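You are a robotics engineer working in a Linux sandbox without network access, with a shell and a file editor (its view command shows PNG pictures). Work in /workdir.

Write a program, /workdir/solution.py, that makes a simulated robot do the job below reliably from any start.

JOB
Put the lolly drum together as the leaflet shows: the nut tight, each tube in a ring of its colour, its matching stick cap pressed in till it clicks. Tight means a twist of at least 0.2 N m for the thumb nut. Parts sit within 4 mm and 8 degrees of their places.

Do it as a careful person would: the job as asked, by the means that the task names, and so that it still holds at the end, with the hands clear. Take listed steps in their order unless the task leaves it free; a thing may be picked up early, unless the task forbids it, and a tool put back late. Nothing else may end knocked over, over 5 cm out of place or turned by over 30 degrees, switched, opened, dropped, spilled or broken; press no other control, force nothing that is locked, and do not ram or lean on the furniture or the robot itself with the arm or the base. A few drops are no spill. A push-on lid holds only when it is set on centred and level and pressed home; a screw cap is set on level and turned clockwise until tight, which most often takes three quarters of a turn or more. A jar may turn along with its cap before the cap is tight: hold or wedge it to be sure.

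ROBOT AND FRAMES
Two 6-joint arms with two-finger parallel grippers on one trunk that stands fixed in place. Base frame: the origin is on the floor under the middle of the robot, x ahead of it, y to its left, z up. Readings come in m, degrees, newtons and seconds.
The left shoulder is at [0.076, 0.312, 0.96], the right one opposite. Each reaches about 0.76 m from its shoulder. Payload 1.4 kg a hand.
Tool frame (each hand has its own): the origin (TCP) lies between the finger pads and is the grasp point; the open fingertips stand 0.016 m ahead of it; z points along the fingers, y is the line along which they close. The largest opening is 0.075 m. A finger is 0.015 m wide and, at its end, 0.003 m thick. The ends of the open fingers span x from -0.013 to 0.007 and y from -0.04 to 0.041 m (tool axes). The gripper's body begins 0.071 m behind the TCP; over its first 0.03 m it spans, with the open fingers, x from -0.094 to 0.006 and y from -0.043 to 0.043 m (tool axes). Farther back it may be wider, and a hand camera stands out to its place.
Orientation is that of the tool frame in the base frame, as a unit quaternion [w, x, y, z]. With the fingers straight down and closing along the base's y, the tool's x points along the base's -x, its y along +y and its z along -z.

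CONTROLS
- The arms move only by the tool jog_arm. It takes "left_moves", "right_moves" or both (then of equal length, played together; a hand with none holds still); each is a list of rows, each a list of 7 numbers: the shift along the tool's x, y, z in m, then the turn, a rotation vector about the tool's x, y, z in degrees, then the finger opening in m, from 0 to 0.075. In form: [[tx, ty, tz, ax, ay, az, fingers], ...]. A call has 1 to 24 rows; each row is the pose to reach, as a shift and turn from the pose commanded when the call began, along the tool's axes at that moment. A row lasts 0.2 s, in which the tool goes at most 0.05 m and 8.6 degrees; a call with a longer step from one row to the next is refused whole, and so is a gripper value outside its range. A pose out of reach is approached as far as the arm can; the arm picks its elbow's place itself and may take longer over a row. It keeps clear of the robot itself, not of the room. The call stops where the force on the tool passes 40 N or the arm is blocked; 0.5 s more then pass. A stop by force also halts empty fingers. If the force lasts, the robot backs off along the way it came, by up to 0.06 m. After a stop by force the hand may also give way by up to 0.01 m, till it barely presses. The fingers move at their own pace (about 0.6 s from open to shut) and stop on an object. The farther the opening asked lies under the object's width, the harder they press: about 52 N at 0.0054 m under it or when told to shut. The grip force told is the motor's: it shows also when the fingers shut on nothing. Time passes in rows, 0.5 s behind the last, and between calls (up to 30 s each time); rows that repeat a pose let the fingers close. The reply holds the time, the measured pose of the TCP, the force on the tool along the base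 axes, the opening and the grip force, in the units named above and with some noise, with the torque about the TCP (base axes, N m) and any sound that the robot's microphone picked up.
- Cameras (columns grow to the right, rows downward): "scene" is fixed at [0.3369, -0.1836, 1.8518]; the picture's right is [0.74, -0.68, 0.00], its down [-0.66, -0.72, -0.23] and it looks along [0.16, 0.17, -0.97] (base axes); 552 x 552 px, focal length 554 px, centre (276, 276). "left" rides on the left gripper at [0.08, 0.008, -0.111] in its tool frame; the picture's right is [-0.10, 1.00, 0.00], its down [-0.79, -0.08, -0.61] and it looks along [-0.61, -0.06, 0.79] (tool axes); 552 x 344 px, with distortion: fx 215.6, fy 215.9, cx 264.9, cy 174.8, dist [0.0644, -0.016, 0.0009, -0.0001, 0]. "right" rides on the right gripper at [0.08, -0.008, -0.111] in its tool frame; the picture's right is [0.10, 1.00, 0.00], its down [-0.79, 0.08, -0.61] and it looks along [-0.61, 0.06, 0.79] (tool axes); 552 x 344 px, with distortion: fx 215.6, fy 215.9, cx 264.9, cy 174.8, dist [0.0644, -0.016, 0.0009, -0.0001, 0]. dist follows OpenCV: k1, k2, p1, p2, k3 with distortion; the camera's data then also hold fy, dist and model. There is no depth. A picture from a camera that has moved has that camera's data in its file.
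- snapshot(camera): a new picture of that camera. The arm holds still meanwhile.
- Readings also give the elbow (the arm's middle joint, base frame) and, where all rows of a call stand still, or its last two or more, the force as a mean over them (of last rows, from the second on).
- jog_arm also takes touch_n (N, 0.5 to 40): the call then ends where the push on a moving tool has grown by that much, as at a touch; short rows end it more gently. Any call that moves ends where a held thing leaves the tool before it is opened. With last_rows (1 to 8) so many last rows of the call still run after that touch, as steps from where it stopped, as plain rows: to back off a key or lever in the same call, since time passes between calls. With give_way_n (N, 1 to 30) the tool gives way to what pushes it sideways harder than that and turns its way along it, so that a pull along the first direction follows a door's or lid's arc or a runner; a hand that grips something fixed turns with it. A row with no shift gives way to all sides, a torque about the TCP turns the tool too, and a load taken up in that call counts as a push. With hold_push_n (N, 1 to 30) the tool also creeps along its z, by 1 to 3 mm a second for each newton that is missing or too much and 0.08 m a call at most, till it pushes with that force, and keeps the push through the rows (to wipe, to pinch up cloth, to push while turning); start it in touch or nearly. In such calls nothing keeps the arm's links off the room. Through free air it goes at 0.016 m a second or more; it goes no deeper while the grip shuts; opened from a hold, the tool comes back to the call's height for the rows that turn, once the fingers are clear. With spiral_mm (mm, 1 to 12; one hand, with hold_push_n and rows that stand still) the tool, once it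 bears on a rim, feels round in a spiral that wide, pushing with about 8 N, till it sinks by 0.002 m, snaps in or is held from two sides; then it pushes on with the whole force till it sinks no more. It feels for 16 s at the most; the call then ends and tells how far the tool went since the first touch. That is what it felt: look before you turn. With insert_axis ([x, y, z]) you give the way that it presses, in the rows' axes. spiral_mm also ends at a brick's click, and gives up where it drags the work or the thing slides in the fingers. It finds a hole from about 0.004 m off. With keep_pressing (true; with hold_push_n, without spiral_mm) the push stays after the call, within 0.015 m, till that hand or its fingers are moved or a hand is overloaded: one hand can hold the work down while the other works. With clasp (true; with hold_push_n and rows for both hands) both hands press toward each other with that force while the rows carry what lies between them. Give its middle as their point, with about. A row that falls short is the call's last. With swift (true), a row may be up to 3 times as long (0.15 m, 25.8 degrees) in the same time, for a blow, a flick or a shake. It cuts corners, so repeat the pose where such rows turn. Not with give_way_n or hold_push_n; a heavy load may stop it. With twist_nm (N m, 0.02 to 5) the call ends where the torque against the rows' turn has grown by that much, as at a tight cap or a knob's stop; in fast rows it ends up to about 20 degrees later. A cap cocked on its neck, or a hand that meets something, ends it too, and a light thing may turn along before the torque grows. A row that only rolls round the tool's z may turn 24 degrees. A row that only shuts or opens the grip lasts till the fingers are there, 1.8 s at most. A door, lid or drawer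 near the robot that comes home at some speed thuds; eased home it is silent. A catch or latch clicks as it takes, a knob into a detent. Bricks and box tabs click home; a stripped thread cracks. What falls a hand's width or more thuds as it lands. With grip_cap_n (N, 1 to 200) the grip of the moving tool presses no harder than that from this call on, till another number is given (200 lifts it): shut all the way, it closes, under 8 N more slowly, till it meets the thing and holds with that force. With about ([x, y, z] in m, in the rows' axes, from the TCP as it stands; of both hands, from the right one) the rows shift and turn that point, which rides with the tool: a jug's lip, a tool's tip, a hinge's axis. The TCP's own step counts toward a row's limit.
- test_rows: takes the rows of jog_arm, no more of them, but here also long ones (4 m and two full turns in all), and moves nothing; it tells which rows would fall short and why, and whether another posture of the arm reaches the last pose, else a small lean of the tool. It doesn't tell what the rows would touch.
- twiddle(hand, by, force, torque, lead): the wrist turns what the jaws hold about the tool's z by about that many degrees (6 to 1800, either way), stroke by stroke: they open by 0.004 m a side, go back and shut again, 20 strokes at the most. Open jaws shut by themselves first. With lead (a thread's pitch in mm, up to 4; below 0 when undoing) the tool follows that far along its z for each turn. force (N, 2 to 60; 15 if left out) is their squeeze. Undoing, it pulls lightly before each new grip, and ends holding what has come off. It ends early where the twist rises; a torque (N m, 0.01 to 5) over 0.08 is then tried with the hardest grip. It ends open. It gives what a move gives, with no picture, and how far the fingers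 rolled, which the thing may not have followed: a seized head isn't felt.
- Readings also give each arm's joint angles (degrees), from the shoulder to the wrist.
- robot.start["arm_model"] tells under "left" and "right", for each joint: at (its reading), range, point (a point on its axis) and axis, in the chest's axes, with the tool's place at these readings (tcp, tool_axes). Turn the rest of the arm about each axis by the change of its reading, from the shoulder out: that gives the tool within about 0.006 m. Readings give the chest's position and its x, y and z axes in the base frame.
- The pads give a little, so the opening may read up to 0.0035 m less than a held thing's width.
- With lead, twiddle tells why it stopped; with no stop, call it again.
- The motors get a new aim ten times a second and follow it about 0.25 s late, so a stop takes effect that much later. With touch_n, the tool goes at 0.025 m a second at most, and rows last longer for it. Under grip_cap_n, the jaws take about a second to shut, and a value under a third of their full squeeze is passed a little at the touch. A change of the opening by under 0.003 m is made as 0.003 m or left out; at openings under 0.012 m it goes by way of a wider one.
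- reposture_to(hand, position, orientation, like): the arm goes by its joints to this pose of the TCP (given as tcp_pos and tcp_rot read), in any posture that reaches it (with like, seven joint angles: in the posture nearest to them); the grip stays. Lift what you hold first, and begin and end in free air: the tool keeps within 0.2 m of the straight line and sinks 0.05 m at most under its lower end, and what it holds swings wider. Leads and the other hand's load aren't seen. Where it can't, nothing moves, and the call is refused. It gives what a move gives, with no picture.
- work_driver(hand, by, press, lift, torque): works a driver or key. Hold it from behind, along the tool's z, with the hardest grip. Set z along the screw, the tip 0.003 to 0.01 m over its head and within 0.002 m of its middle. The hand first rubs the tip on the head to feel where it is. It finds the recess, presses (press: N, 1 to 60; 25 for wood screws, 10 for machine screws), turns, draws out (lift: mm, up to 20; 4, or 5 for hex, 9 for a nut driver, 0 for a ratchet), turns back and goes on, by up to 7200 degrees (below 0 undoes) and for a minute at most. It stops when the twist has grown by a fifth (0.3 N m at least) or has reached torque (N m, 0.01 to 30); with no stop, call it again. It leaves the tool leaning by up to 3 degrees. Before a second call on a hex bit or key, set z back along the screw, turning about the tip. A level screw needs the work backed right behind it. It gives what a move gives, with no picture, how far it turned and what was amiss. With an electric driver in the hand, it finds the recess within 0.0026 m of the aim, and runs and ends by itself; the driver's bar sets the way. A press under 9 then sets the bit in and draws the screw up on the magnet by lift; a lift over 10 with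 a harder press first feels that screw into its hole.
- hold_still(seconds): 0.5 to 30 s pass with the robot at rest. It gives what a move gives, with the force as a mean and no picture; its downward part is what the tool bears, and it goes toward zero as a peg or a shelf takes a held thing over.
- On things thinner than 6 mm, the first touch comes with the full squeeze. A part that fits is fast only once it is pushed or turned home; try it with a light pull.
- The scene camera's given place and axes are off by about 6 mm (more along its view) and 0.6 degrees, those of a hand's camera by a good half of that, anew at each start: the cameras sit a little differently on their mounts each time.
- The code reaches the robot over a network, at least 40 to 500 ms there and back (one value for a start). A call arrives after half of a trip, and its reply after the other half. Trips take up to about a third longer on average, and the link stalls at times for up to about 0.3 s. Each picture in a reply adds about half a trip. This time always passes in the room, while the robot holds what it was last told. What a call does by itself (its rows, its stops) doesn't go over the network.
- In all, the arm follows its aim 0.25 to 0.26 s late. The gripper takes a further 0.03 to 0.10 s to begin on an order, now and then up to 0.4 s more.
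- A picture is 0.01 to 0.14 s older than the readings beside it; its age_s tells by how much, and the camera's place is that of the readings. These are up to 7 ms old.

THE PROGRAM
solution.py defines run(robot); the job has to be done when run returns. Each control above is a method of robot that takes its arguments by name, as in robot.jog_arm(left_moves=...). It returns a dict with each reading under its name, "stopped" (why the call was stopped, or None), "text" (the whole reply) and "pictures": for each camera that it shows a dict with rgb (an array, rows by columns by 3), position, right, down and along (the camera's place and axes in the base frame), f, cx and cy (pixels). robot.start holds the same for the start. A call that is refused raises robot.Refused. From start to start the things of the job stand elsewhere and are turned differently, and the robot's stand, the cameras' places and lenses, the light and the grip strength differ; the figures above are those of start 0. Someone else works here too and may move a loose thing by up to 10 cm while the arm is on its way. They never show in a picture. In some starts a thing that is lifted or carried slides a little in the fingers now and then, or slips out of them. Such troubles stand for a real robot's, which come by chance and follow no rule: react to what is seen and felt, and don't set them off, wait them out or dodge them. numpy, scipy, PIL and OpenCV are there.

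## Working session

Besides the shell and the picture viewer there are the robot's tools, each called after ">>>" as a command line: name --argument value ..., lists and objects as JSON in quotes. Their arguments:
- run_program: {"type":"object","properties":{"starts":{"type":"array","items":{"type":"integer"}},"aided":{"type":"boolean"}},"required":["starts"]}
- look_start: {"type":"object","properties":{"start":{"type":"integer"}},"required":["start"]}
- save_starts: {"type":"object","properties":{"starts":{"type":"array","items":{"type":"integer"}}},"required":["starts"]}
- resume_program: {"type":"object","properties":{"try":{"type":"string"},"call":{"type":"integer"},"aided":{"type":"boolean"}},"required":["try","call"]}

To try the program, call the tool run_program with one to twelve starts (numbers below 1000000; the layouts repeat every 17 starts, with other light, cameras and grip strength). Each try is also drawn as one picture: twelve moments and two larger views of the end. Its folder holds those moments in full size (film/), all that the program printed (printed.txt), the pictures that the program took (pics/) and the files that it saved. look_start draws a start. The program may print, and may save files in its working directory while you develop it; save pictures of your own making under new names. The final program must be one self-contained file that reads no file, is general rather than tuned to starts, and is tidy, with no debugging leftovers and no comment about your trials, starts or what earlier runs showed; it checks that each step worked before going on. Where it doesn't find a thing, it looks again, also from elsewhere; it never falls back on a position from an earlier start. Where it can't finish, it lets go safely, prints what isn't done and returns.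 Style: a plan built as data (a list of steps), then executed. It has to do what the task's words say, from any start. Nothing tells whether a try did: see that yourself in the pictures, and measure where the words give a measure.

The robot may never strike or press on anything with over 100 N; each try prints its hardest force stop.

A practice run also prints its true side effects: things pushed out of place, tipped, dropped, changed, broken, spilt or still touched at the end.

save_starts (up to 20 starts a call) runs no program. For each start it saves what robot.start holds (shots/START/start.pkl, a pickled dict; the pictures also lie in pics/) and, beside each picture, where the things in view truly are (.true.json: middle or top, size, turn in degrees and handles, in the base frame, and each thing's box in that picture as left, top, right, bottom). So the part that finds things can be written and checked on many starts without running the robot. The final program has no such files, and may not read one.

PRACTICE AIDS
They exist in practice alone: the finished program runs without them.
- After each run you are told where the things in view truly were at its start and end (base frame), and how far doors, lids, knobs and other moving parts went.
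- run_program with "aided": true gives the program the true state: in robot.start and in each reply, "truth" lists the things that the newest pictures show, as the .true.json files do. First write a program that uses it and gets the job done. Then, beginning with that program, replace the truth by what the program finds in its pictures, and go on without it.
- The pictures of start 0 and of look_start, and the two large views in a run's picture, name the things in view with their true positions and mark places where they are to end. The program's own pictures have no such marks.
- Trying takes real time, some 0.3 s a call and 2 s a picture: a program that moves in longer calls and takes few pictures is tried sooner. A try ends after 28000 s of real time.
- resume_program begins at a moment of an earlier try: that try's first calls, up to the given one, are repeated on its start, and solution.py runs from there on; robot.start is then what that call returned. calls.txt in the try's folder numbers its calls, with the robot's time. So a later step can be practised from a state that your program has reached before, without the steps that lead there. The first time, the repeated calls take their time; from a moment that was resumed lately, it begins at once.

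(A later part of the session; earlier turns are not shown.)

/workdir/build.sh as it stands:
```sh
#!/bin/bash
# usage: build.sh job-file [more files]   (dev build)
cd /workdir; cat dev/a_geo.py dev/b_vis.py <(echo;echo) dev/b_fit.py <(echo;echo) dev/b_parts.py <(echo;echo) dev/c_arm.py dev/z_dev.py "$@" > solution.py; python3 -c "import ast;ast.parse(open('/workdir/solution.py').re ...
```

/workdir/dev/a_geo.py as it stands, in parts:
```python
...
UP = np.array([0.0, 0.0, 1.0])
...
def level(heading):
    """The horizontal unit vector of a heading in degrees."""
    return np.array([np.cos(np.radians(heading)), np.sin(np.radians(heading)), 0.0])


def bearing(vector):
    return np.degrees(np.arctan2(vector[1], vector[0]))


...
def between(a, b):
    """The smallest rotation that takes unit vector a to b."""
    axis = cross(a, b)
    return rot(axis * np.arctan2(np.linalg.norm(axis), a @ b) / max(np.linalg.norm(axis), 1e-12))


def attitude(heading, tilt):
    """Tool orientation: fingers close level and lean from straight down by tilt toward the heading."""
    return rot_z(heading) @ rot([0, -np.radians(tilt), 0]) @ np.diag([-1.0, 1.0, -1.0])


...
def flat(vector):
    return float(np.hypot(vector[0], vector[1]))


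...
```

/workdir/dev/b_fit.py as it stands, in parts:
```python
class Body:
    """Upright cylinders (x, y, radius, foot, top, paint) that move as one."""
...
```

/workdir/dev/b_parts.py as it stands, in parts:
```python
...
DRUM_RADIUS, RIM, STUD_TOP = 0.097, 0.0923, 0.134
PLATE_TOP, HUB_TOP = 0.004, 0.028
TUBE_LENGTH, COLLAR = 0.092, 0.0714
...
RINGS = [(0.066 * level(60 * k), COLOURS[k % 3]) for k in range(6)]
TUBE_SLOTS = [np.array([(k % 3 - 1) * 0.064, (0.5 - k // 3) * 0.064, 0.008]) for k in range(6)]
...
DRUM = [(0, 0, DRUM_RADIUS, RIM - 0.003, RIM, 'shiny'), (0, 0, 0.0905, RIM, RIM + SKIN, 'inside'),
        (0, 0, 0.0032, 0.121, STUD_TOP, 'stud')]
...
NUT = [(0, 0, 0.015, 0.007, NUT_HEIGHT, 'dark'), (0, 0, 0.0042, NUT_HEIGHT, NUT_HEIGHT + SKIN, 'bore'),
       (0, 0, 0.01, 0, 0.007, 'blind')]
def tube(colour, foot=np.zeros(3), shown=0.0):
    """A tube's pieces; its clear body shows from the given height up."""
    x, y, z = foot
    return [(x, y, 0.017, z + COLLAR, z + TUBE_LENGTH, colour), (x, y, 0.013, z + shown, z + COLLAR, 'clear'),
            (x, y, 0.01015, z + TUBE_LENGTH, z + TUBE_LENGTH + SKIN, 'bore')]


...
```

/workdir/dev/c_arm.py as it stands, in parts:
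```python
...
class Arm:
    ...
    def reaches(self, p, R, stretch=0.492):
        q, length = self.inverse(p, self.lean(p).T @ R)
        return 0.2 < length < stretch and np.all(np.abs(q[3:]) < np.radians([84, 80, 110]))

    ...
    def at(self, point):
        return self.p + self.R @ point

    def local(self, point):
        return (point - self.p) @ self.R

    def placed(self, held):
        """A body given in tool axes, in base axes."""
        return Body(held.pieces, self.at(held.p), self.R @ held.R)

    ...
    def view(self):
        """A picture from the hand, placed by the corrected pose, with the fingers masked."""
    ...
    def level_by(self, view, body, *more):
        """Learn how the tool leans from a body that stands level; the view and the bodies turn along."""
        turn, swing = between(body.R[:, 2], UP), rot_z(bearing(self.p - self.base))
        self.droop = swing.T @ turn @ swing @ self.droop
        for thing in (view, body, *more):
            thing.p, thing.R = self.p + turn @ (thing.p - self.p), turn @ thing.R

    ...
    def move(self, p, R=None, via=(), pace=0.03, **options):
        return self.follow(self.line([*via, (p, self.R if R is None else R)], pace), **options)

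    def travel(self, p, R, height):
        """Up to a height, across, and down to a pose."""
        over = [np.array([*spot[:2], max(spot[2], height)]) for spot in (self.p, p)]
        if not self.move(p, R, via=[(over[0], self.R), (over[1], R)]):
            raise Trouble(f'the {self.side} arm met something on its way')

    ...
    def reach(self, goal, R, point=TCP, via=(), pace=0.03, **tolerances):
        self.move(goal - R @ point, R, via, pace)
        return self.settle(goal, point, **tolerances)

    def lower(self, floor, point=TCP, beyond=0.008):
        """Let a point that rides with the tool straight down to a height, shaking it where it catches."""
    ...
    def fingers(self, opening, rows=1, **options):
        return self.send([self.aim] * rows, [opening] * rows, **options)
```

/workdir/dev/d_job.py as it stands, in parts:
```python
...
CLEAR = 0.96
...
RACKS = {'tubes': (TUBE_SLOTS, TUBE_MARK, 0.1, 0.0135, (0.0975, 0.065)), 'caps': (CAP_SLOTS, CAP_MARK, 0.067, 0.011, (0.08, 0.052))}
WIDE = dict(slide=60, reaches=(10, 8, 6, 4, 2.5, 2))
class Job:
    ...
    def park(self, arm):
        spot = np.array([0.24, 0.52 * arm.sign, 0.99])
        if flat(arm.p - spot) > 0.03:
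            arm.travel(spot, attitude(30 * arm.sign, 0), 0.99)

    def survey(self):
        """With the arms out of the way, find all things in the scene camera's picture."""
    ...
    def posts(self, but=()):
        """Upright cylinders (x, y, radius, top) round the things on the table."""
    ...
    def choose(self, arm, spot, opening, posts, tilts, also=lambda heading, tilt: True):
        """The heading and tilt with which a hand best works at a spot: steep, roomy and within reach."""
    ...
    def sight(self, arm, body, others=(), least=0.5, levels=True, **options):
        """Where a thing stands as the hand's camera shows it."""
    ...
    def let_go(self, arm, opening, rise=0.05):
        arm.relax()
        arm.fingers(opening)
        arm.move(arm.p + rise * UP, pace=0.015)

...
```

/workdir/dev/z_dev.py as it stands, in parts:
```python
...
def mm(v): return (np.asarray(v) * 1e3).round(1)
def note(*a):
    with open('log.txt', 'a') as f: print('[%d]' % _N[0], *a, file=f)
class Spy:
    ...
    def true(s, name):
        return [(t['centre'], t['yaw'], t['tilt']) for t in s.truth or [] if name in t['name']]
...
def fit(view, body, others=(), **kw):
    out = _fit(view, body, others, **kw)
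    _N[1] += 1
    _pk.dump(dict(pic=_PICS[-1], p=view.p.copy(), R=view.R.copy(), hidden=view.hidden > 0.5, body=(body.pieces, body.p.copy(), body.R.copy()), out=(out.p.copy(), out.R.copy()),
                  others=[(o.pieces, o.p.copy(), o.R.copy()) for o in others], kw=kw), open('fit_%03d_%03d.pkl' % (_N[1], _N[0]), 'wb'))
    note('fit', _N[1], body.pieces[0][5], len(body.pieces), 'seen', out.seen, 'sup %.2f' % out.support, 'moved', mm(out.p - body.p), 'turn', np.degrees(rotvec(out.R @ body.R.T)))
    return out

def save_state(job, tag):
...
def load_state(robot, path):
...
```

```bash
cd /workdir && cat dev/z_dev.py dev/d_job.py dev/e8.py dev/e9.py
```

```text
import pickle as _pk
np.set_printoptions(precision=1, suppress=True, linewidth=220)
_N = [0, 0, 0]
_PICS = []
def mm(v): return (np.asarray(v) * 1e3).round(1)
def note(*a):
    with open('log.txt', 'a') as f: print('[%d]' % _N[0], *a, file=f)
class Spy:
    def __init__(s, robot): s.r = robot; s.start = robot.start; s.Refused = robot.Refused; s.truth = robot.start.get('truth')
    def __getattr__(s, name):
        def call(**kw):
            _N[0] += 1; r = getattr(s.r, name)(**kw)
            if r.get('truth'): s.truth = r['truth']
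            if r.get('stopped'): note('STOP', r['stopped'])
            extra = {k: v for k, v in r.items() if not k.startswith(('left', 'right', 'chest', 'pictures', 'text', 'truth', 'stopped')) and k != 't' and v}
            if extra: note('EXTRA', extra)
            if name == 'snapshot': _PICS.append(r['pictures'][kw['camera']])
            return r
        return call
    def true(s, name):
        return [(t['centre'], t['yaw'], t['tilt']) for t in s.truth or [] if name in t['name']]
_fit = fit
def fit(view, body, others=(), **kw):
    out = _fit(view, body, others, **kw)
    _N[1] += 1
    _pk.dump(dict(pic=_PICS[-1], p=view.p.copy(), R=view.R.copy(), hidden=view.hidden > 0.5, body=(body.pieces, body.p.copy(), body.R.copy()), out=(out.p.copy(), out.R.copy()),
                  others=[(o.pieces, o.p.copy(), o.R.copy()) for o in others], kw=kw), open('fit_%03d_%03d.pkl' % (_N[1], _N[0]), 'wb'))
    note('fit', _N[1], body.pieces[0][5], len(body.pieces), 'seen', out.seen, 'sup %.2f' % out.support, 'moved', mm(out.p - body.p), 'turn', np.degrees(rotvec(out.R @ body.R.T)))
    return out

def save_state(job, tag):
    arms = (job.left, job.right); robot = job.robot
    job.robot = job.left.robot = job.right.robot = None
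    keep = [a.reply for a in arms]
    for a in arms: a.reply = {k: v for k, v in a.reply.items() if k not in ('pictures', 'truth')}
    def pack(o):
        if isinstance(o, Body): return ('B', o.pieces, o.p, o.R)
        if isinstance(o, Arm): return ('A', o.side, pack(o.__dict__))
        if isinstance(o, dict): return {k: pack(v) for k, v in o.items()}
        if isinstance(o, list): return [pack(v) for v in o]
        return o
    _pk.dump((pack(job.__dict__), list(_N)), open('state_%s.pkl' % tag, 'wb'))
    job.robot = job.left.robot = job.right.robot = robot
    note('STATE', tag)
def load_state(robot, path):
    def un(o):
        if isinstance(o, tuple) and o and isinstance(o[0], str) and o[0] == 'B': return Body(*o[1:])
        if isinstance(o, tuple) and o and isinstance(o[0], str) and o[0] == 'A':
            a = Arm.__new__(Arm); a.__dict__.update(un(o[2])); a.robot = robot; return a
        if isinstance(o, dict): return {k: un(v) for k, v in o.items()}
        if isinstance(o, list): return [un(v) for v in o]
        return o
    d, n = _pk.load(open(path, 'rb')); _N[:] = n
    job = Job.__new__(Job); job.__dict__.update(un(d)); job.robot = robot
    return job
# ---------------------------------------------------------------- the job

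CLEAR = 0.96
PULL = 6.0
HALF_TURN = np.arange(-180, 0, 3.0)
RACKS = {'tubes': (TUBE_SLOTS, TUBE_MARK, 0.1, 0.0135, (0.0975, 0.065)), 'caps': (CAP_SLOTS, CAP_MARK, 0.067, 0.011, (0.08, 0.052))}
WIDE = dict(slide=60, reaches=(10, 8, 6, 4, 2.5, 2))


class Job:
    """What is known of the things on the table, and the steps of the work."""

    def __init__(self, robot):
        self.robot = robot
        self.left, self.right = Arm(robot, 'left'), Arm(robot, 'right')
        self.things = {}
        self.stock = {}
        self.filled = {}
        self.done = set()

    # Finding things.

    def park(self, arm):
        spot = np.array([0.24, 0.52 * arm.sign, 0.99])
        if flat(arm.p - spot) > 0.03:
            arm.travel(spot, attitude(30 * arm.sign, 0), 0.99)

    def survey(self):
        """With the arms out of the way, find all things in the scene camera's picture."""
        self.park(self.left)
        self.park(self.right)
        view = View(self.robot.snapshot(camera='scene')['pictures']['scene'])
        taken = []

        def find(name, pieces, pattern, height, least, radius, yaws=(0.0,)):
            p, yaw, score = search(view, pattern, height, [(spot, r + radius) for spot, r in taken], yaws)
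            note('survey', name, mm(p), yaw, round(score, 2))  #DEV
            if score < least:
                raise Trouble(f'the {name} cannot be found')
            taken.append((p, radius))
            self.things[name] = Body(pieces, p, rot_z(yaw))
        if 'plate' in self.done:
            find('plate', PLATE, marks(RINGS, RING_MARK), RIM + PLATE_TOP, 0.3, 0.09, HALF_TURN)
            self.things['drum'] = Body(DRUM, self.things['plate'].p, self.things['plate'].R)
            self.things['plate'].p = self.things['drum'].at((0, 0, RIM))
        else:
            find('drum', DRUM, DRUM_MARKS, RIM, 0.6, 0.09)
            find('plate', PLATE, marks(RINGS, RING_MARK), PLATE_TOP, 0.4, 0.09, HALF_TURN)
        for name, (slots, mark, height, radius, _) in RACKS.items():
            if name not in self.stock:
                find(name, [], marks([(slot, 'painted') for slot in slots], mark), height, 0.2, 0.055, HALF_TURN)
                rack = self.things[name]
                colours = [colour_at(view, rack.at((*slot[:2], height)), radius)[0] for slot in slots]
                note(name, colours)  #DEV
                if sorted(colours) != sorted(2 * COLOURS):
                    raise Trouble(f'the colours of the {name} cannot be told')
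                self.stock[name] = dict(enumerate(colours))
            elif self.stock[name]:
                spots = [(slots[k], colour) for k, colour in self.stock[name].items()]
                find(name, [], marks(spots, mark), height, 0.2, 0.055, self.things[name].yaw + np.arange(-45, 46, 3.0))
        if 'nut' not in self.done:
            find('nut', NUT, NUT_MARKS, NUT_HEIGHT, 0.6, 0.012)

    def posts(self, but=()):
        """Upright cylinders (x, y, radius, top) round the things on the table."""
        found = [(*self.things['drum'].p[:2], DRUM_RADIUS, TABLE + RIM + PLATE_TOP), (*self.things['drum'].p[:2], 0.019, TABLE + 0.137)]
        found = [] if 'drum' in but else found
        for name, top, block in (('tubes', 0.1, 0.041), ('caps', 0.093, 0.055)):
            for k, slot in enumerate(RACKS[name][0]):
                spot = self.things[name].at(slot)[:2]
                found.append((*spot, 0.04, TABLE + block))
                if k in self.stock[name] and (name, k) not in but:
                    found.append((*spot, 0.017, TABLE + top))
        return np.array(found)

    def choose(self, arm, spot, opening, posts, tilts, also=lambda heading, tilt: True):
        """The heading and tilt with which a hand best works at a spot: steep, roomy and within reach."""
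        ahead, options = bearing(spot - arm.base), []
        for tilt in tilts:
            for heading in ahead + np.arange(-90, 91, 7.5):
                R = attitude(heading, tilt)
                if arm.reaches(spot, R) and arm.reaches(spot + 0.04 * UP, R) and also(heading, tilt):
                    lack = max(0.022 - clearance(spot, R, opening, posts), 0.0)
                    options.append((tilt + 0.05 * abs(heading - ahead) + 1500 * lack, heading, tilt, lack))
        if not options:
            raise Trouble(f'the {arm.side} arm cannot reach')
        note('choose', arm.side, mm(spot), np.round(min(options), 3))  #DEV
        return min(options)[1:3]

    def sight(self, arm, body, others=(), least=0.5, levels=True, **options):
        """Where a thing stands as the hand's camera shows it."""
        view = arm.view()
        found = fit(view, body, others, **options)
        if found.support < least or found.seen < 20 or found.tilt > 10:
            raise Trouble(f'the {arm.side} hand does not see what it expects')
        if levels:
            arm.level_by(view, found)
        return found, view

    def grasp(self, arm, body, grip, heading, tilt, opening, width, others=(), **options):
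        """Come down on a thing by sight and shut the fingers with the TCP at grip (its own axes)."""
        R = attitude(heading, tilt)
        arm.grip = WIDEST if arm.mount is None else opening
        arm.travel(body.at(grip) + 0.065 * UP - 0.02 * level(heading), R, CLEAR)
        body, _ = self.sight(arm, body, others, **{**WIDE, **options})
        arm.grip = opening
        arm.move(body.at(grip) + 0.009 * UP, R, via=[(body.at(grip) + 0.045 * UP, R)], pace=0.015)
        body, _ = self.sight(arm, body, others, **{'slide': 12, **options})
        arm.reach(body.at(grip), R, pace=0.006, across=0.0015, height=0.0015)
        note('grasp', mm(arm.p - body.at(grip)), arm.force)  #DEV
        arm.fingers(0.0)
        note('shut', mm(arm.p - body.at(grip)), arm.opening, arm.force)  #DEV
        if abs(arm.opening - width) > 0.004:
            raise Trouble('the fingers did not close on the part')
        return Body(body.pieces, arm.local(body.p) * (1, 0, 1), arm.R.T @ body.R)

    # The plate.

    def watch_drum(self):
        """Set the right camera beside the drum and find the drum with its yaw."""
        arm, drum = self.right, self.things['drum']
        heading = bearing(drum.p - arm.base) + 30
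        arm.grip = WIDEST
        arm.travel(drum.p + 0.21 * UP - 0.15 * level(heading), attitude(heading, 36), CLEAR)
        drum, view = self.sight(arm, drum, least=0.35, yaw=0.01, **WIDE)
        drum.R = rot_z(label_yaw(view, drum))
        return drum

    def fit_plate(self):
        arm, plate = self.left, self.things['plate']
        drum = self.watch_drum()
        grip, turn = np.array([0, 0, HUB_TOP - 0.004]), wrap(drum.yaw - plate.yaw, 180)
        heading, tilt = self.choose(arm, plate.at(grip), 0.06, self.posts(), range(24, 56, 2),
                                    lambda h, t: arm.reaches(drum.at(grip) + (STUD_TOP + 0.02) * UP, attitude(h + turn, t)))
        held = self.grasp(arm, plate, grip, heading, tilt, 0.06, 0.038)
        arm.carry(3.0)
        arm.move(arm.p + 0.03 * UP, pace=0.008)
        drum = self.watch_drum()
        R = rot_z(wrap(drum.yaw - arm.placed(held).yaw, 180)) @ between(arm.placed(held).R[:, 2], UP) @ arm.R
        arm.travel(drum.at((0, 0, STUD_TOP + 0.025)) - R @ held.p, R, TABLE + STUD_TOP + 0.055)
        seen, slide = arm.placed(held), 40
        for attempt in range(12):
            view = self.right.view()
            seen = fit(view, seen, slide=slide, reaches=(8, 6, 4, 2.5, 2))
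            if seen.support < 0.4:
                raise Trouble('the plate is not where the hand should hold it')
            off = seen.p - drum.at((0, 0, RIM))
            twist = rot_z(seen.yaw + wrap(drum.yaw - seen.yaw, 180)) @ seen.R.T
            note('plate off', mm(off), np.degrees(rotvec(twist)), self.robot.true('plate'))  #DEV
            if off[2] < 0.004 and flat(off) < 0.005:
                break
            before, slide = arm.placed(held), 12
            above = off[2] > STUD_TOP - RIM + 0.002
            if above and (flat(off) > 0.0012 or off[2] > 0.055 or np.linalg.norm(rotvec(twist)) > np.radians(1.5)) and attempt < 5:
                arm.reach(before.p - off + 0.049 * UP, twist @ arm.R, held.p, pace=0.01, across=0.0007, height=0.003)
            else:
                if not above:
                    arm.reach(before.p - off * (1, 1, 0) + 0.006 * UP, twist @ arm.R, held.p, pace=0.005, tries=2)
                arm.lower(before.p[2] - off[2], held.p)
            after = arm.placed(held)
            seen = Body(PLATE, seen.p + after.p - before.p, after.R @ before.R.T @ seen.R)
        else:
            raise Trouble('the plate does not go down over the post')
        arm.carry(-3.0)
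        self.let_go(arm, 0.06)
        self.done.add('plate')
        self.things['plate'] = Body(PLATE, self.things['drum'].at((0, 0, RIM)), seen.R)

    def let_go(self, arm, opening, rise=0.05):
        arm.relax()
        arm.fingers(opening)
        arm.move(arm.p + rise * UP, pace=0.015)

    # The nut.

    def berth(self):
        """Where the drum is best worked on: near both arms, and reached without touching a rack."""
        start, best = self.things['drum'].p, (np.inf, None)
        for x in np.arange(0.47, start[0] + 0.005, 0.005):
            for y in np.arange(-0.06, 0.16, 0.005):
                path = np.linspace(start, (x, y, TABLE), 12)[3:]
                gap = min(np.linalg.norm(np.maximum(np.abs((path - self.things[name].p) @ self.things[name].R)[:, :2] - half, 0), axis=1).min()
                          for name, (*_, half) in RACKS.items()) - DRUM_RADIUS
                cost = max(flat(path[-1] - arm.base) for arm in (self.left, self.right)) + 6 * max(0.02 - gap, 0.0)
                best = min(best, (cost, path[-1], gap), key=lambda option: option[0])
        note('berth', mm(best[1]), mm(best[2]))  #DEV
        return best[1]

    def pull_drum(self, plate, heading, tilt):
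        arm, shift = self.left, self.berth() - self.things['drum'].p
        R, grip = attitude(heading, tilt), np.array([0, 0, HUB_TOP - 0.003])
        arm.fingers(0.06)
        arm.reach(plate.at(grip), R, pace=0.008, across=0.002)
        arm.fingers(0.0)
        note('hub', arm.opening, mm(arm.p - plate.at(grip)))  #DEV
        start, goal = arm.p.copy(), arm.p + shift
        for _ in range(3):
            way = (goal - arm.p) * (1, 1, 0)
            if flat(way) < 0.006:
                break
            arm.move(goal, R, pace=0.012, free=False, pull=PULL * way / flat(way))
            note('pulled', mm(arm.p - goal), arm.force, np.degrees(rotvec(arm.R @ R.T)))  #DEV
            arm.relax()
            note('relaxed', mm(arm.p - goal), arm.force, np.degrees(rotvec(arm.R @ R.T)))  #DEV
        shift = (arm.p - start) * (1, 1, 0)
        self.let_go(arm, 0.06, 0.07)
        for name in ('drum', 'plate'):
            self.things[name] = self.things[name].moved(shift)
        return plate.moved(shift)

    def sweep(self, spot):
        """The tilt and the headings, clockwise, of the longest stroke round a spot."""
        arm, options = self.left, []
        ahead = bearing(spot - arm.base)
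        for tilt in range(6, 50, 2):
            ends = []
            for way in (1, -1):
                turn = 0
                while turn < 80 and all(arm.reaches(spot + rise * UP, attitude(ahead + way * (turn + 5), tilt), 0.488) for rise in (0, 0.02)):
                    turn += 5
                ends.append(ahead + way * turn)
            options.append((ends[0] - ends[1] - 0.5 * tilt, tilt, *ends))
        note('sweep', np.round(max(options)))  #DEV
        return max(options)[1:]
def run(robot):
    robot = Spy(robot); job = Job(robot)
    job.survey(); job.fit_plate(); save_state(job, 'plate')
    L, Rt = job.left, job.right
    plate = job.things['plate']; nut = job.things['nut']
    plate, v = job.sight(L, plate, **WIDE); note('plate L', mm(plate.p), robot.true('plate'))
    stud = plate.at((0, 0, STUD_TOP - RIM))
    grip = np.array([0, 0, 0.0185])
    ahead = bearing(stud - L.base)
    heading, tilt = job.choose(L, nut.at(grip), 0.05, job.posts(), range(16, 56, 2), lambda h, t: all(L.reaches(stud + 0.035 * UP, attitude(ahead + d, t)) for d in (-30, 30)))
    grip = grip - 0.004 * level(heading)
    held = job.grasp(L, nut, grip, heading, tilt, 0.05, 0.030, levels=False, tilt_=0.5) if 0 else None
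    R = attitude(heading, tilt); L.grip = 0.05
    L.travel(nut.at(grip) + 0.065 * UP - 0.02 * level(heading), R, CLEAR)
    o = dict(levels=False, tilt=0.5, yaw=0.01)
    nut, _ = job.sight(L, nut, **WIDE, **o)
    L.move(nut.at(grip) + 0.012 * UP, R, pace=0.015)
    nut, _ = job.sight(L, nut, slide=12, **o); note('nut', mm(nut.p), robot.true('nut'))
    L.reach(nut.at(grip), R, pace=0.006, across=0.0015, height=0.0015); note('at', mm(L.p - nut.p), L.force)
    L.bear(np.array([0, 0, -3.0])); note('touch', mm(L.p - nut.p), L.force); L.relax(); note('relaxed', mm(L.p - nut.p), L.force)
    nut, _ = job.sight(L, nut, slide=12, **o); note('nut', mm(nut.p), mm(L.p - nut.p))
    L.fingers(0.0); note('shut', L.opening, mm(L.p - nut.p), L.force)
    held = Body(NUT, L.local(nut.p) * (1, 0, 1), L.R.T @ nut.R)
    R = attitude(ahead + 30, tilt)
    L.travel(stud + 0.015 * UP - R @ held.p, R, 0.9)
    for k in range(2):
        v = L.view(); n = fit(v, L.placed(held), shift=(.003,) * 3, tilt=1, yaw=.01); plate = fit(v, plate, [n], slide=12); L.level_by(v, plate, n)
        note('nut in hand', mm(L.local(n.p)), mm(held.p)); stud = plate.at((0, 0, STUD_TOP - RIM))
        L.reach(stud + 0.005 * UP, R, held.p, pace=0.006, across=0.0007); note(mm(L.at(held.p) - stud), robot.true('nut'))
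    Rt.view()
    job.held, job.plate_l, job.tilt, job.ahead = held, plate, tilt, ahead
    save_state(job, 'nut')
    L.move(L.p - 0.016 * UP, pace=0.003, free=False); note('down', mm(L.at(held.p) - stud), L.force); Rt.view(); note(robot.true('nut'))
    dz = -0.011
    for stroke in range(8):
        for a in (15, 0, -15, -30):
            R = attitude(ahead + a, tilt)
            L.move(stud + dz * UP - R @ held.p, R, pace=0.02, free=False)
            note('turn', a, mm(L.at(held.p) - stud), np.degrees(rotvec(L.R @ R.T)), L.force, (L.torque * 100), L.opening)
        Rt.view(); note(robot.true('nut'), robot.true('lolly drum'))
        z = L.at(held.p)[2] - stud[2]
        L.relax(); L.fingers(0.05)
        path = [(stud + z * UP - attitude(ahead + a, tilt) @ held.p, attitude(ahead + a, tilt)) for a in (-15, 0, 15, 30)]
        L.move(*path[-1], via=path[:-1]); L.settle(stud + z * UP, held.p, across=0.0015, height=0.0015); L.fingers(0.0); dz = z - 0.004
        note('regrip', mm(L.at(held.p) - stud), L.opening)
    job.let_go(L, 0.05); L.view()
def run(robot):
    robot = Spy(robot); job = load_state(robot, '/workdir/runs/012_start7/state_nut.pkl')
    L, Rt, held, plate = job.left, job.right, job.held, job.plate_l
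    stud = plate.at((0, 0, STUD_TOP - RIM))
    L.lower(stud[2] - 0.007, held.p); job.done.add('nut')
    L.relax(); L.fingers(0.06); job.park(Rt)
    plate = job.pull_drum(plate, job.ahead + 30, job.tilt)
    top = plate.at((0, 0, HUB_TOP + 0.007))
    tilt, first, last = job.sweep(top + 0.018 * UP)
    R = attitude(first, tilt); L.grip = 0.05
    L.move(top + 0.045 * UP, R)
    plate, v = job.sight(L, plate, [Body(NUT, top)], slide=30); note('plate', mm(plate.p), robot.true('plate'))
    knurl = np.array([-0.001, 0, 0.008]); job.plate_l = plate; job.sw = (tilt, first, last)
    save_state(job, 'screw')
    heads = np.linspace(first, last, 9); total = 0
    for stroke in range(24):
        if stroke % 3 == 0:
            if stroke: plate, v = job.sight(L, plate, [nut], slide=10)
            nut = fit(v, Body(NUT, plate.at((0, 0, HUB_TOP + 0.004))), shift=(.0005, .0005, .004), tilt=.1, yaw=.01)
            note('nut gap', mm(nut.p - plate.at((0, 0, HUB_TOP))), plate.yaw, robot.true('nut'), robot.true('lolly drum'))
        spot = plate.at((0, 0, 0)) * (1, 1, 0) + (nut.p[2] + 0.0115) * UP
        poses = [(spot - attitude(h, tilt) @ knurl, attitude(h, tilt)) for h in heads]
        L.reach(spot, poses[0][1], knurl, pace=0.01, across=0.002, height=0.0015)
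        L.fingers(0.0); e0 = L.at(knurl) - spot; o = L.opening
        ok = L.move(*poses[-1], via=poses[1:-1], pace=0.04, free=False, twist_nm=0.3)
        note('stroke', stroke, mm(e0), o, mm(L.at(knurl) - spot), np.degrees(rotvec(L.R @ poses[-1][1].T)), L.force, L.torque * 100)
        if not ok:
            note(L.reply['text'][:700]); r = robot.hold_still(seconds=1); L.read(r); note(L.torque * 100)
        L.relax(); L.fingers(0.05)
        now = bearing(-L.R[:, 0]); back = [p for p, h in zip(poses, heads) if h > now + 5][::-1]
        if back: L.move(*back[-1], via=back[:-1], pace=0.05)
        if not ok and stroke > 8:
            total += 1
            if total == 3: break
    L.move(L.p + 0.03 * UP); plate, v = job.sight(L, plate, [nut], slide=10); note(plate.yaw, robot.true('nut'), robot.true('lolly drum'))
    job.plate_l = plate; save_state(job, 'tight')
```

```bash
cd /workdir && cut -c1-260 runs/013_start7/log.txt | grep -v "fit \|EXTRA" | tail -50; tail -5 runs/013_start7/calls.txt | cut -c1-200; head -3 runs/013_start7/calls.txt | cut -c1-200; cat tmp/show.py tmp/lib.py tmp/mont.py tmp/crop.py
```

```text
left joints allow a turn about the tool's z of: [140.0, -100.0]
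chest position: [0
[227] [13. 12. -4.]
[232] STOP stopped in row 1 (left hand): the force on the tool passed its limit at 40 N (the readings are from after the stop); the commanded pose is now the measured one
[233] STOP stopped in row 24 (left hand): the torque grew by the amount asked; the commanded pose is now the measured one
[233] stroke 16 [0.9 0.3 0.1] 0.0281 [-2.1  5.5  4.1] [ 0.4  0.6 60.4] [0.5 1.  3.5] [ 12.  17. -22.]
[233] t: 479.7
left_tcp_pos: [0.4866, 0.0243, 0.8657]
left_tcp_rot: [0.383, 0.367, 0.83, -0.176]
left_contact_force: [0.5, 1.0, 3.5]
left_wrist_torque: [0.12, 0.17, -0.22]
left_opening: 0.027
left_grasp_force: 53.6
left_joint angles: [29.1, 28.6, 0.0, 107.7, -4.4, 75.2, -12.0]
left_elbow: [0.188, 0.2291, 1.192]
right_tcp_pos: [0.2404, -0.5227, 0.99]
right_tcp_rot: [0.012, 0.263, 0.965, -0.001]
right_contact_force: [0.5, 0.4, -0.8]
right_wrist_torque: [0.0, -0.02, 0.0]
right_opening: 0.0749
right_grasp_force: 0.0
right_joint angles: [-48.6, 11.2, 0.0, 89.8, 77.9, 89.4, -18.2]
right_elbow: [0.1068, -0.3541, 1.2189]
left joints allow a turn about the tool's z of: [110.0, -130.0]
chest position: [-0.0
[234] [ 5. -2. -8.]
[240] STOP stopped in row 5 (left hand): the torque grew by the amount asked; the commanded pose is now the measured one
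[240] stroke 17 [ 0.6 -0.2  1.1] 0.0274 [-2.  -1.9  1. ] [  0.1   1.3 141.3] [-3.9  6.5  0.4] [ -8. -29. -30.]
[240] t: 492.7
left_tcp_pos: [0.4855, 0.0087, 0.8626]
left_tcp_rot: [0.382, -0.276, 0.879, 0.072]
left_contact_force: [-3.9, 6.5, 0.4]
left_wrist_torque: [-0.08, -0.29, -0.3]
left_opening: 0.027
left_grasp_force: 54.3
left_joint angles: [43.6, 45.9, 0.0, 72.4, 43.9, 132.9, 71.5]
left_elbow: [0.2119, 0.155, 1.1441]
right_tcp_pos: [0.2404, -0.5227, 0.99]
right_tcp_rot: [0.012, 0.263, 0.965, -0.001]
right_contact_force: [-0.1, -1.2, 0.2]
right_wrist_torque: [-0.02, 0.06, 0.01]
right_opening: 0.0749
right_grasp_force: 0.0
right_joint angles: [-48.6, 11.2, 0.0, 89.8, 77.9, 89.4, -18.2]
right_elbow: [0.1068, -0.3541, 1.2189]
left joints allow a turn about the tool's z of: [200.0, -40.0]
chest position: 
[241] [-12. -28. -28.]
[246] -77.73571178006343 [([0.493, 0.019, 0.848], -37.0, 0)] [([0.493, 0.019, 0.787], -80.0, 0)]
[246] STATE tight
242 495.2 s jog_arm
243 496.2 s jog_arm
244 497.4 s jog_arm
245 498.5 s jog_arm
246 498.6 s snapshot
1 2.6 s jog_arm
2 5.1 s jog_arm
3 5.2 s snapshot
# python3 tmp/show.py RUNDIR cols scale n1 n2+n3 ...   overlays of logged fits -> tmp/a.png
exec(open('/workdir/tmp/lib.py').read())
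import glob
def load(run,n):
    d=pickle.load(open(glob.glob(f'{run}/fit_{int(n):03d}_*.pkl')[0],'rb'));v=View(d['pic']);v.p,v.R,v.hidden=d['p'],d['R'],d['hidden'].astype('f4')
    return v,Body(*d['body']),[Body(*o) for o in d['others']],d['kw'],d
if __name__=='__main__':
    run=sys.argv[1];S=float(sys.argv[3]);ims=[]
    for g in sys.argv[4:]:
        bs=[]
        for n in g.split('+'):
            v,b,o,kw,d=load(run,n);bs.append(fit(v,b,o,**kw))
        im=draw(v,bs,2,label=g)
        cs,_=cv2.findContours(cv2.resize(v.hidden.astype('u1'),None,fx=2,fy=2),cv2.RETR_LIST,cv2.CHAIN_APPROX_NONE);cv2.drawContours(im,cs,-1,(0,200,200),1)
        ims.append(im[:520] if im.shape[0]<700 else im)
    mont(ims,int(sys.argv[2]),'/workdir/tmp/a.png',S/2)
import sys,pickle,json,os,time;sys.path[:0]=['/workdir/dev','/workdir/tmp']
from dbg import draw,mont,calib
for f in ('a_geo','b_vis','b_fit','b_parts','c_arm'):
    if os.path.exists(f'/workdir/dev/{f}.py'): exec(compile(open(f'/workdir/dev/{f}.py').read(),f,'exec'))
def shots():
    for s in sorted(map(int,os.listdir('/workdir/shots'))):
        yield s,pickle.load(open(f'/workdir/shots/{s}/start.pkl','rb')),json.load(open(f'/workdir/shots/{s}/pics/000_scene.true.json'))['things']
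import sys,cv2,numpy as np,glob
def mont(ims,cols,out,scale=1):
    h=max(i.shape[0] for i in ims);w=max(i.shape[1] for i in ims)
    rows=(len(ims)+cols-1)//cols
    M=np.zeros((rows*h,cols*w,3),'u1')
    for k,i in enumerate(ims): M[k//cols*h:k//cols*h+i.shape[0],k%cols*w:k%cols*w+i.shape[1]]=i
    if scale!=1: M=cv2.resize(M,None,fx=scale,fy=scale,interpolation=cv2.INTER_CUBIC if scale>1 else cv2.INTER_AREA)
    cv2.imwrite(out,M)
if __name__=='__main__':
    ims=[]
    for f in sys.argv[3:]:
        i=cv2.imread(f);cv2.putText(i,f.split('/')[-1][:-4],(4,14),0,0.5,(0,255,255),1);ims.append(i)
    mont(ims,int(sys.argv[1]),'/workdir/tmp/a.png',float(sys.argv[2]))
import sys,cv2
sys.path.insert(0,'/workdir/tmp')
from mont import mont
# args: cols size  file:cx:cy:half ...
ims=[]
S=int(sys.argv[2])
for a in sys.argv[3:]:
    f,x,y,h=a.split(':');x,y,h=int(x),int(y),int(h)
    i=cv2.imread(f);i=cv2.copyMakeBorder(i,h,h,h,h,0)[y:y+2*h,x:x+2*h]
    i=cv2.resize(i,(S,S),interpolation=cv2.INTER_CUBIC)[::-1,::-1].copy() if 'scene' not in f else cv2.resize(i,(S,S),interpolation=cv2.INTER_CUBIC)
    cv2.putText(i,f.split('/')[-1][:-4],(4,14),0,0.5,(0,255,255),1);ims.append(i)
mont(ims,int(sys.argv[1]),'/workdir/tmp/a.png')
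```

View /workdir/start0/pics/000_scene.png

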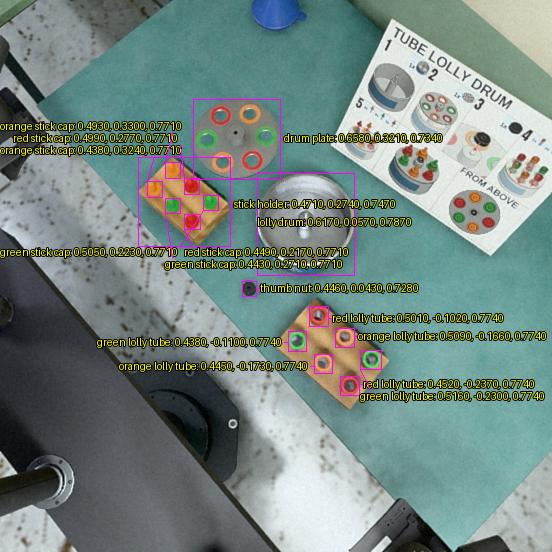

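```bash
cd /workdir && sed -i "s/and k != 't' and v}/and k != 't' and v and 'stops so far' not in k}/" dev/z_dev.py && grep -m3 EXTRA runs/013_start7/log.txt | cut -c1-200
cat > dev/e10.py <<'EOF'
def rack_body(job, name):
    slots = RACKS[name][0]
    make = (lambda c, s: tube(c, s, 0.033)) if name == 'tubes' else cap
    return Body([piece for k, colour in job.stock[name].items() for piece in make(colour, slots[k])], job.things[name].p, job.things[name].R)
UPRIGHT = dict(tilt=0.3, yaw=0.01)
def run(robot):
    robot = Spy(robot); job = load_state(robot, '/workdir/runs/013_start7/state_tight.pkl')
    L, arm = job.left, job.right
    job.park(L); job.survey()
    plate = job.things['plate']; placed = []
    order = sorted(range(6), key=lambda k: -flat(plate.at(RINGS[k][0]) - arm.base))
    for ring in order:
        spot, colour = RINGS[ring]
        rack = rack_body(job, 'tubes')
        k = min((k for k, c in job.stock['tubes'].items() if c == colour), key=lambda k: flat(rack.at(TUBE_SLOTS[k]) - arm.base))
        depth = TUBE_LENGTH - 0.005
        seat = plate.at(spot) + (PLATE_TOP - COLLAR + depth) * UP
        top = rack.at(TUBE_SLOTS[k]) + depth * UP
        def can(p, t, rises): return any(all(arm.reaches(p + r * UP, attitude(bearing(p - arm.base) + d, t)) for r in rises) for d in (0, -15, 15))
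        h2, tilt = job.choose(arm, seat, 0.05, job.posts(), range(14, 56, 2), lambda h, t: arm.reaches(seat + 0.1 * UP, attitude(h, t)) and can(top, t, (0, 0.06)))
        h1, _ = job.choose(arm, top, 0.052, job.posts([('tubes', k)]), [tilt])
        R = attitude(h1, tilt); grip = depth * UP - 0.002 * level(h1)
        arm.grip = 0.052
        arm.travel(top + 0.06 * UP - 0.01 * level(h1), R, CLEAR)
        many = len(job.stock['tubes']) > 3
        rack, v = job.sight(arm, rack, least=0.3, levels=many, **WIDE, **({} if many else dict(tilt=0.3)))
        job.things['tubes'] = rack
        del job.stock['tubes'][k]
        rest = [rack_body(job, 'tubes')] if job.stock['tubes'] else []
        item = fit(v, Body(tube(colour, shown=0.033), rack.at(TUBE_SLOTS[k])), rest, shift=(.003, .003, .001), **UPRIGHT)
        arm.move(item.p + grip + 0.022 * UP, R, pace=0.015)
        item, v = job.sight(arm, item, rest, least=0.3, levels=False, slide=10, shift=(.004, .004, .003), **UPRIGHT)
        arm.reach(item.p + grip, R, pace=0.006, across=0.0012, height=0.0015)
        arm.fingers(0.0); note('shut', arm.opening, mm(arm.p - item.p - grip), arm.force)
        held = Body(tube(colour), arm.local(item.p), arm.R.T)
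        held.p[1] -= arm.local(item.p + grip)[1]
        arm.move(arm.p + 0.05 * UP, pace=0.01); note('lifted', arm.opening, arm.force)
        R = attitude(h2, tilt)
        hole = plate.at(spot) + PLATE_TOP * UP
        arm.travel(hole + 0.025 * UP - R @ held.p, R, CLEAR)
        nut = Body(NUT, plate.at((0, 0, HUB_TOP)))
        for look in range(4):
            v = arm.view()
            seen = fit(v, arm.placed(held), shift=(.003,) * 3, tilt=2.0, yaw=0.01)
            others = [seen, Body(NUT, plate.at((0, 0, HUB_TOP)))] + [Body(tube(RINGS[r][1]), plate.at(RINGS[r][0]) + (PLATE_TOP - COLLAR) * UP) for r in placed]
            plate = fit(v, plate, others, **(WIDE if look == 0 else dict(slide=10)))
            arm.level_by(v, plate, seen)
            note('in hand', mm(arm.local(seen.p) - held.p), seen.tilt)
            held = Body(held.pieces, arm.local(seen.p), arm.R.T @ seen.R)
            hole = plate.at(spot) + PLATE_TOP * UP
            note('foot off', mm(seen.p - hole), robot.true(colour + ' lolly tube'), robot.true('plate'))
            if flat(seen.p - hole) < 0.001 and (seen.p - hole)[2] < 0.009: break
            arm.reach(hole + 0.005 * UP, between(seen.R[:, 2], UP) @ arm.R, held.p, pace=0.008, across=0.0007)
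        ok = arm.lower(hole[2] - 0.012, held.p, beyond=0.0)
        note('entered', ok, mm(arm.at(held.p) - hole), arm.force)
        if not ok: break
        arm.move(hole - (COLLAR - 0.002) * UP - arm.R @ held.p, pace=0.012, free=False); note('down', mm(arm.at(held.p) - hole), arm.force)
        job.let_go(arm, 0.052, 0.06); placed.append(ring)
        job.things['plate'] = plate; job.things['drum'] = Body(DRUM, plate.p - RIM * UP)
    job.park(arm); job.placed = placed
    save_state(job, 'tubes')
EOF
./build.sh dev/d_job.py dev/e10.py
```

```text
[232] EXTRA {'stops so far': '1, the hardest at 40 N'}
[233] EXTRA {'stops so far': '1, the hardest at 40 N'}
[234] EXTRA {'stops so far': '1, the hardest at 40 N'}
```

>>> resume_program --try "013_start7" --call 246 --aided true

```text
start 7: the program ran to its end; ended at 751 s after 189 calls; force stops 0; side effects: none; picture: runs/014_start7/film.png
truly, at the start (base frame, m): lolly drum middle [0.589, 0.055, 0.787], turned -84.0 degrees; drum plate middle [0.664, 0.293, 0.734], turned -89.0 degrees; red lolly tube middle [0.531, -0.14, 0.774], turned -71.0 degrees; green lolly tube middle [0.471, -0.16, 0.774], turned -71.0 degrees; orange lolly tube middle [0.552, -0.2, 0.774], turned -71.0 degrees; red lolly tube middle [0.512, -0.281, 0.774], turned -71.0 degrees; green lolly tube middle [0.572, -0.261, 0.774], turned -71.0 degrees; orange lolly tube middle [0.491, -0.221, 0.774], turned -71.0 degrees; thumb nut middle [0.424, 0.028, 0.728], turned -70.0 degrees; red stick cap middle [0.441, 0.219, 0.771], turned -100.0 degrees; green stick cap middle [0.496, 0.21, 0.771], turned -100.0 degrees; orange stick cap middle [0.46, 0.326, 0.771], turned -100.0 degrees; red stick cap middle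 [0.506, 0.263, 0.771], turned -100.0 degrees; green stick cap middle [0.45, 0.273, 0.771], turned -100.0 degrees; orange stick cap middle [0.515, 0.316, 0.771], turned -100.0 degrees; stick holder middle [0.478, 0.268, 0.747], turned -100.0 degrees
truly, at the end (base frame, m): lolly drum middle [0.551, -0.012, 0.787], turned 176.0 degrees; drum plate middle [0.551, -0.013, 0.826], turned 176.0 degrees; red lolly tube middle [0.485, -0.009, 0.792], turned -104.0 degrees; green lolly tube middle [0.587, 0.042, 0.792], turned -5.0 degrees; orange lolly tube middle [0.556, -0.208, 0.774], turned -85.0 degrees; red lolly tube middle [0.617, -0.017, 0.792], turned -121.0 degrees; green lolly tube middle [0.514, -0.068, 0.792], turned -50.0 degrees; orange lolly tube middle [0.522, 0.046, 0.792], turned -54.0 degrees; thumb nut middle [0.551, -0.012, 0.852], turned 31.0 degrees; red stick cap middle [0.441, 0.219, 0.771], turned -100.0 degrees; green stick cap middle [0.496, 0.21, 0.771], turned -100.0 degrees; orange stick cap middle [0.46, 0.326, 0.771], turned -100.0 degrees; red stick cap middle [0.506, 0.263, 0.771], turned -100.0 degrees; green stick cap middle [0.45, 0.273, 0.771], turned -100.0 degrees; orange stick cap middle [0.515, 0.316, 0.771], turned -100.0 degrees; stick holder middle [0.478, 0.268, 0.747], turned -100.0 degrees
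```

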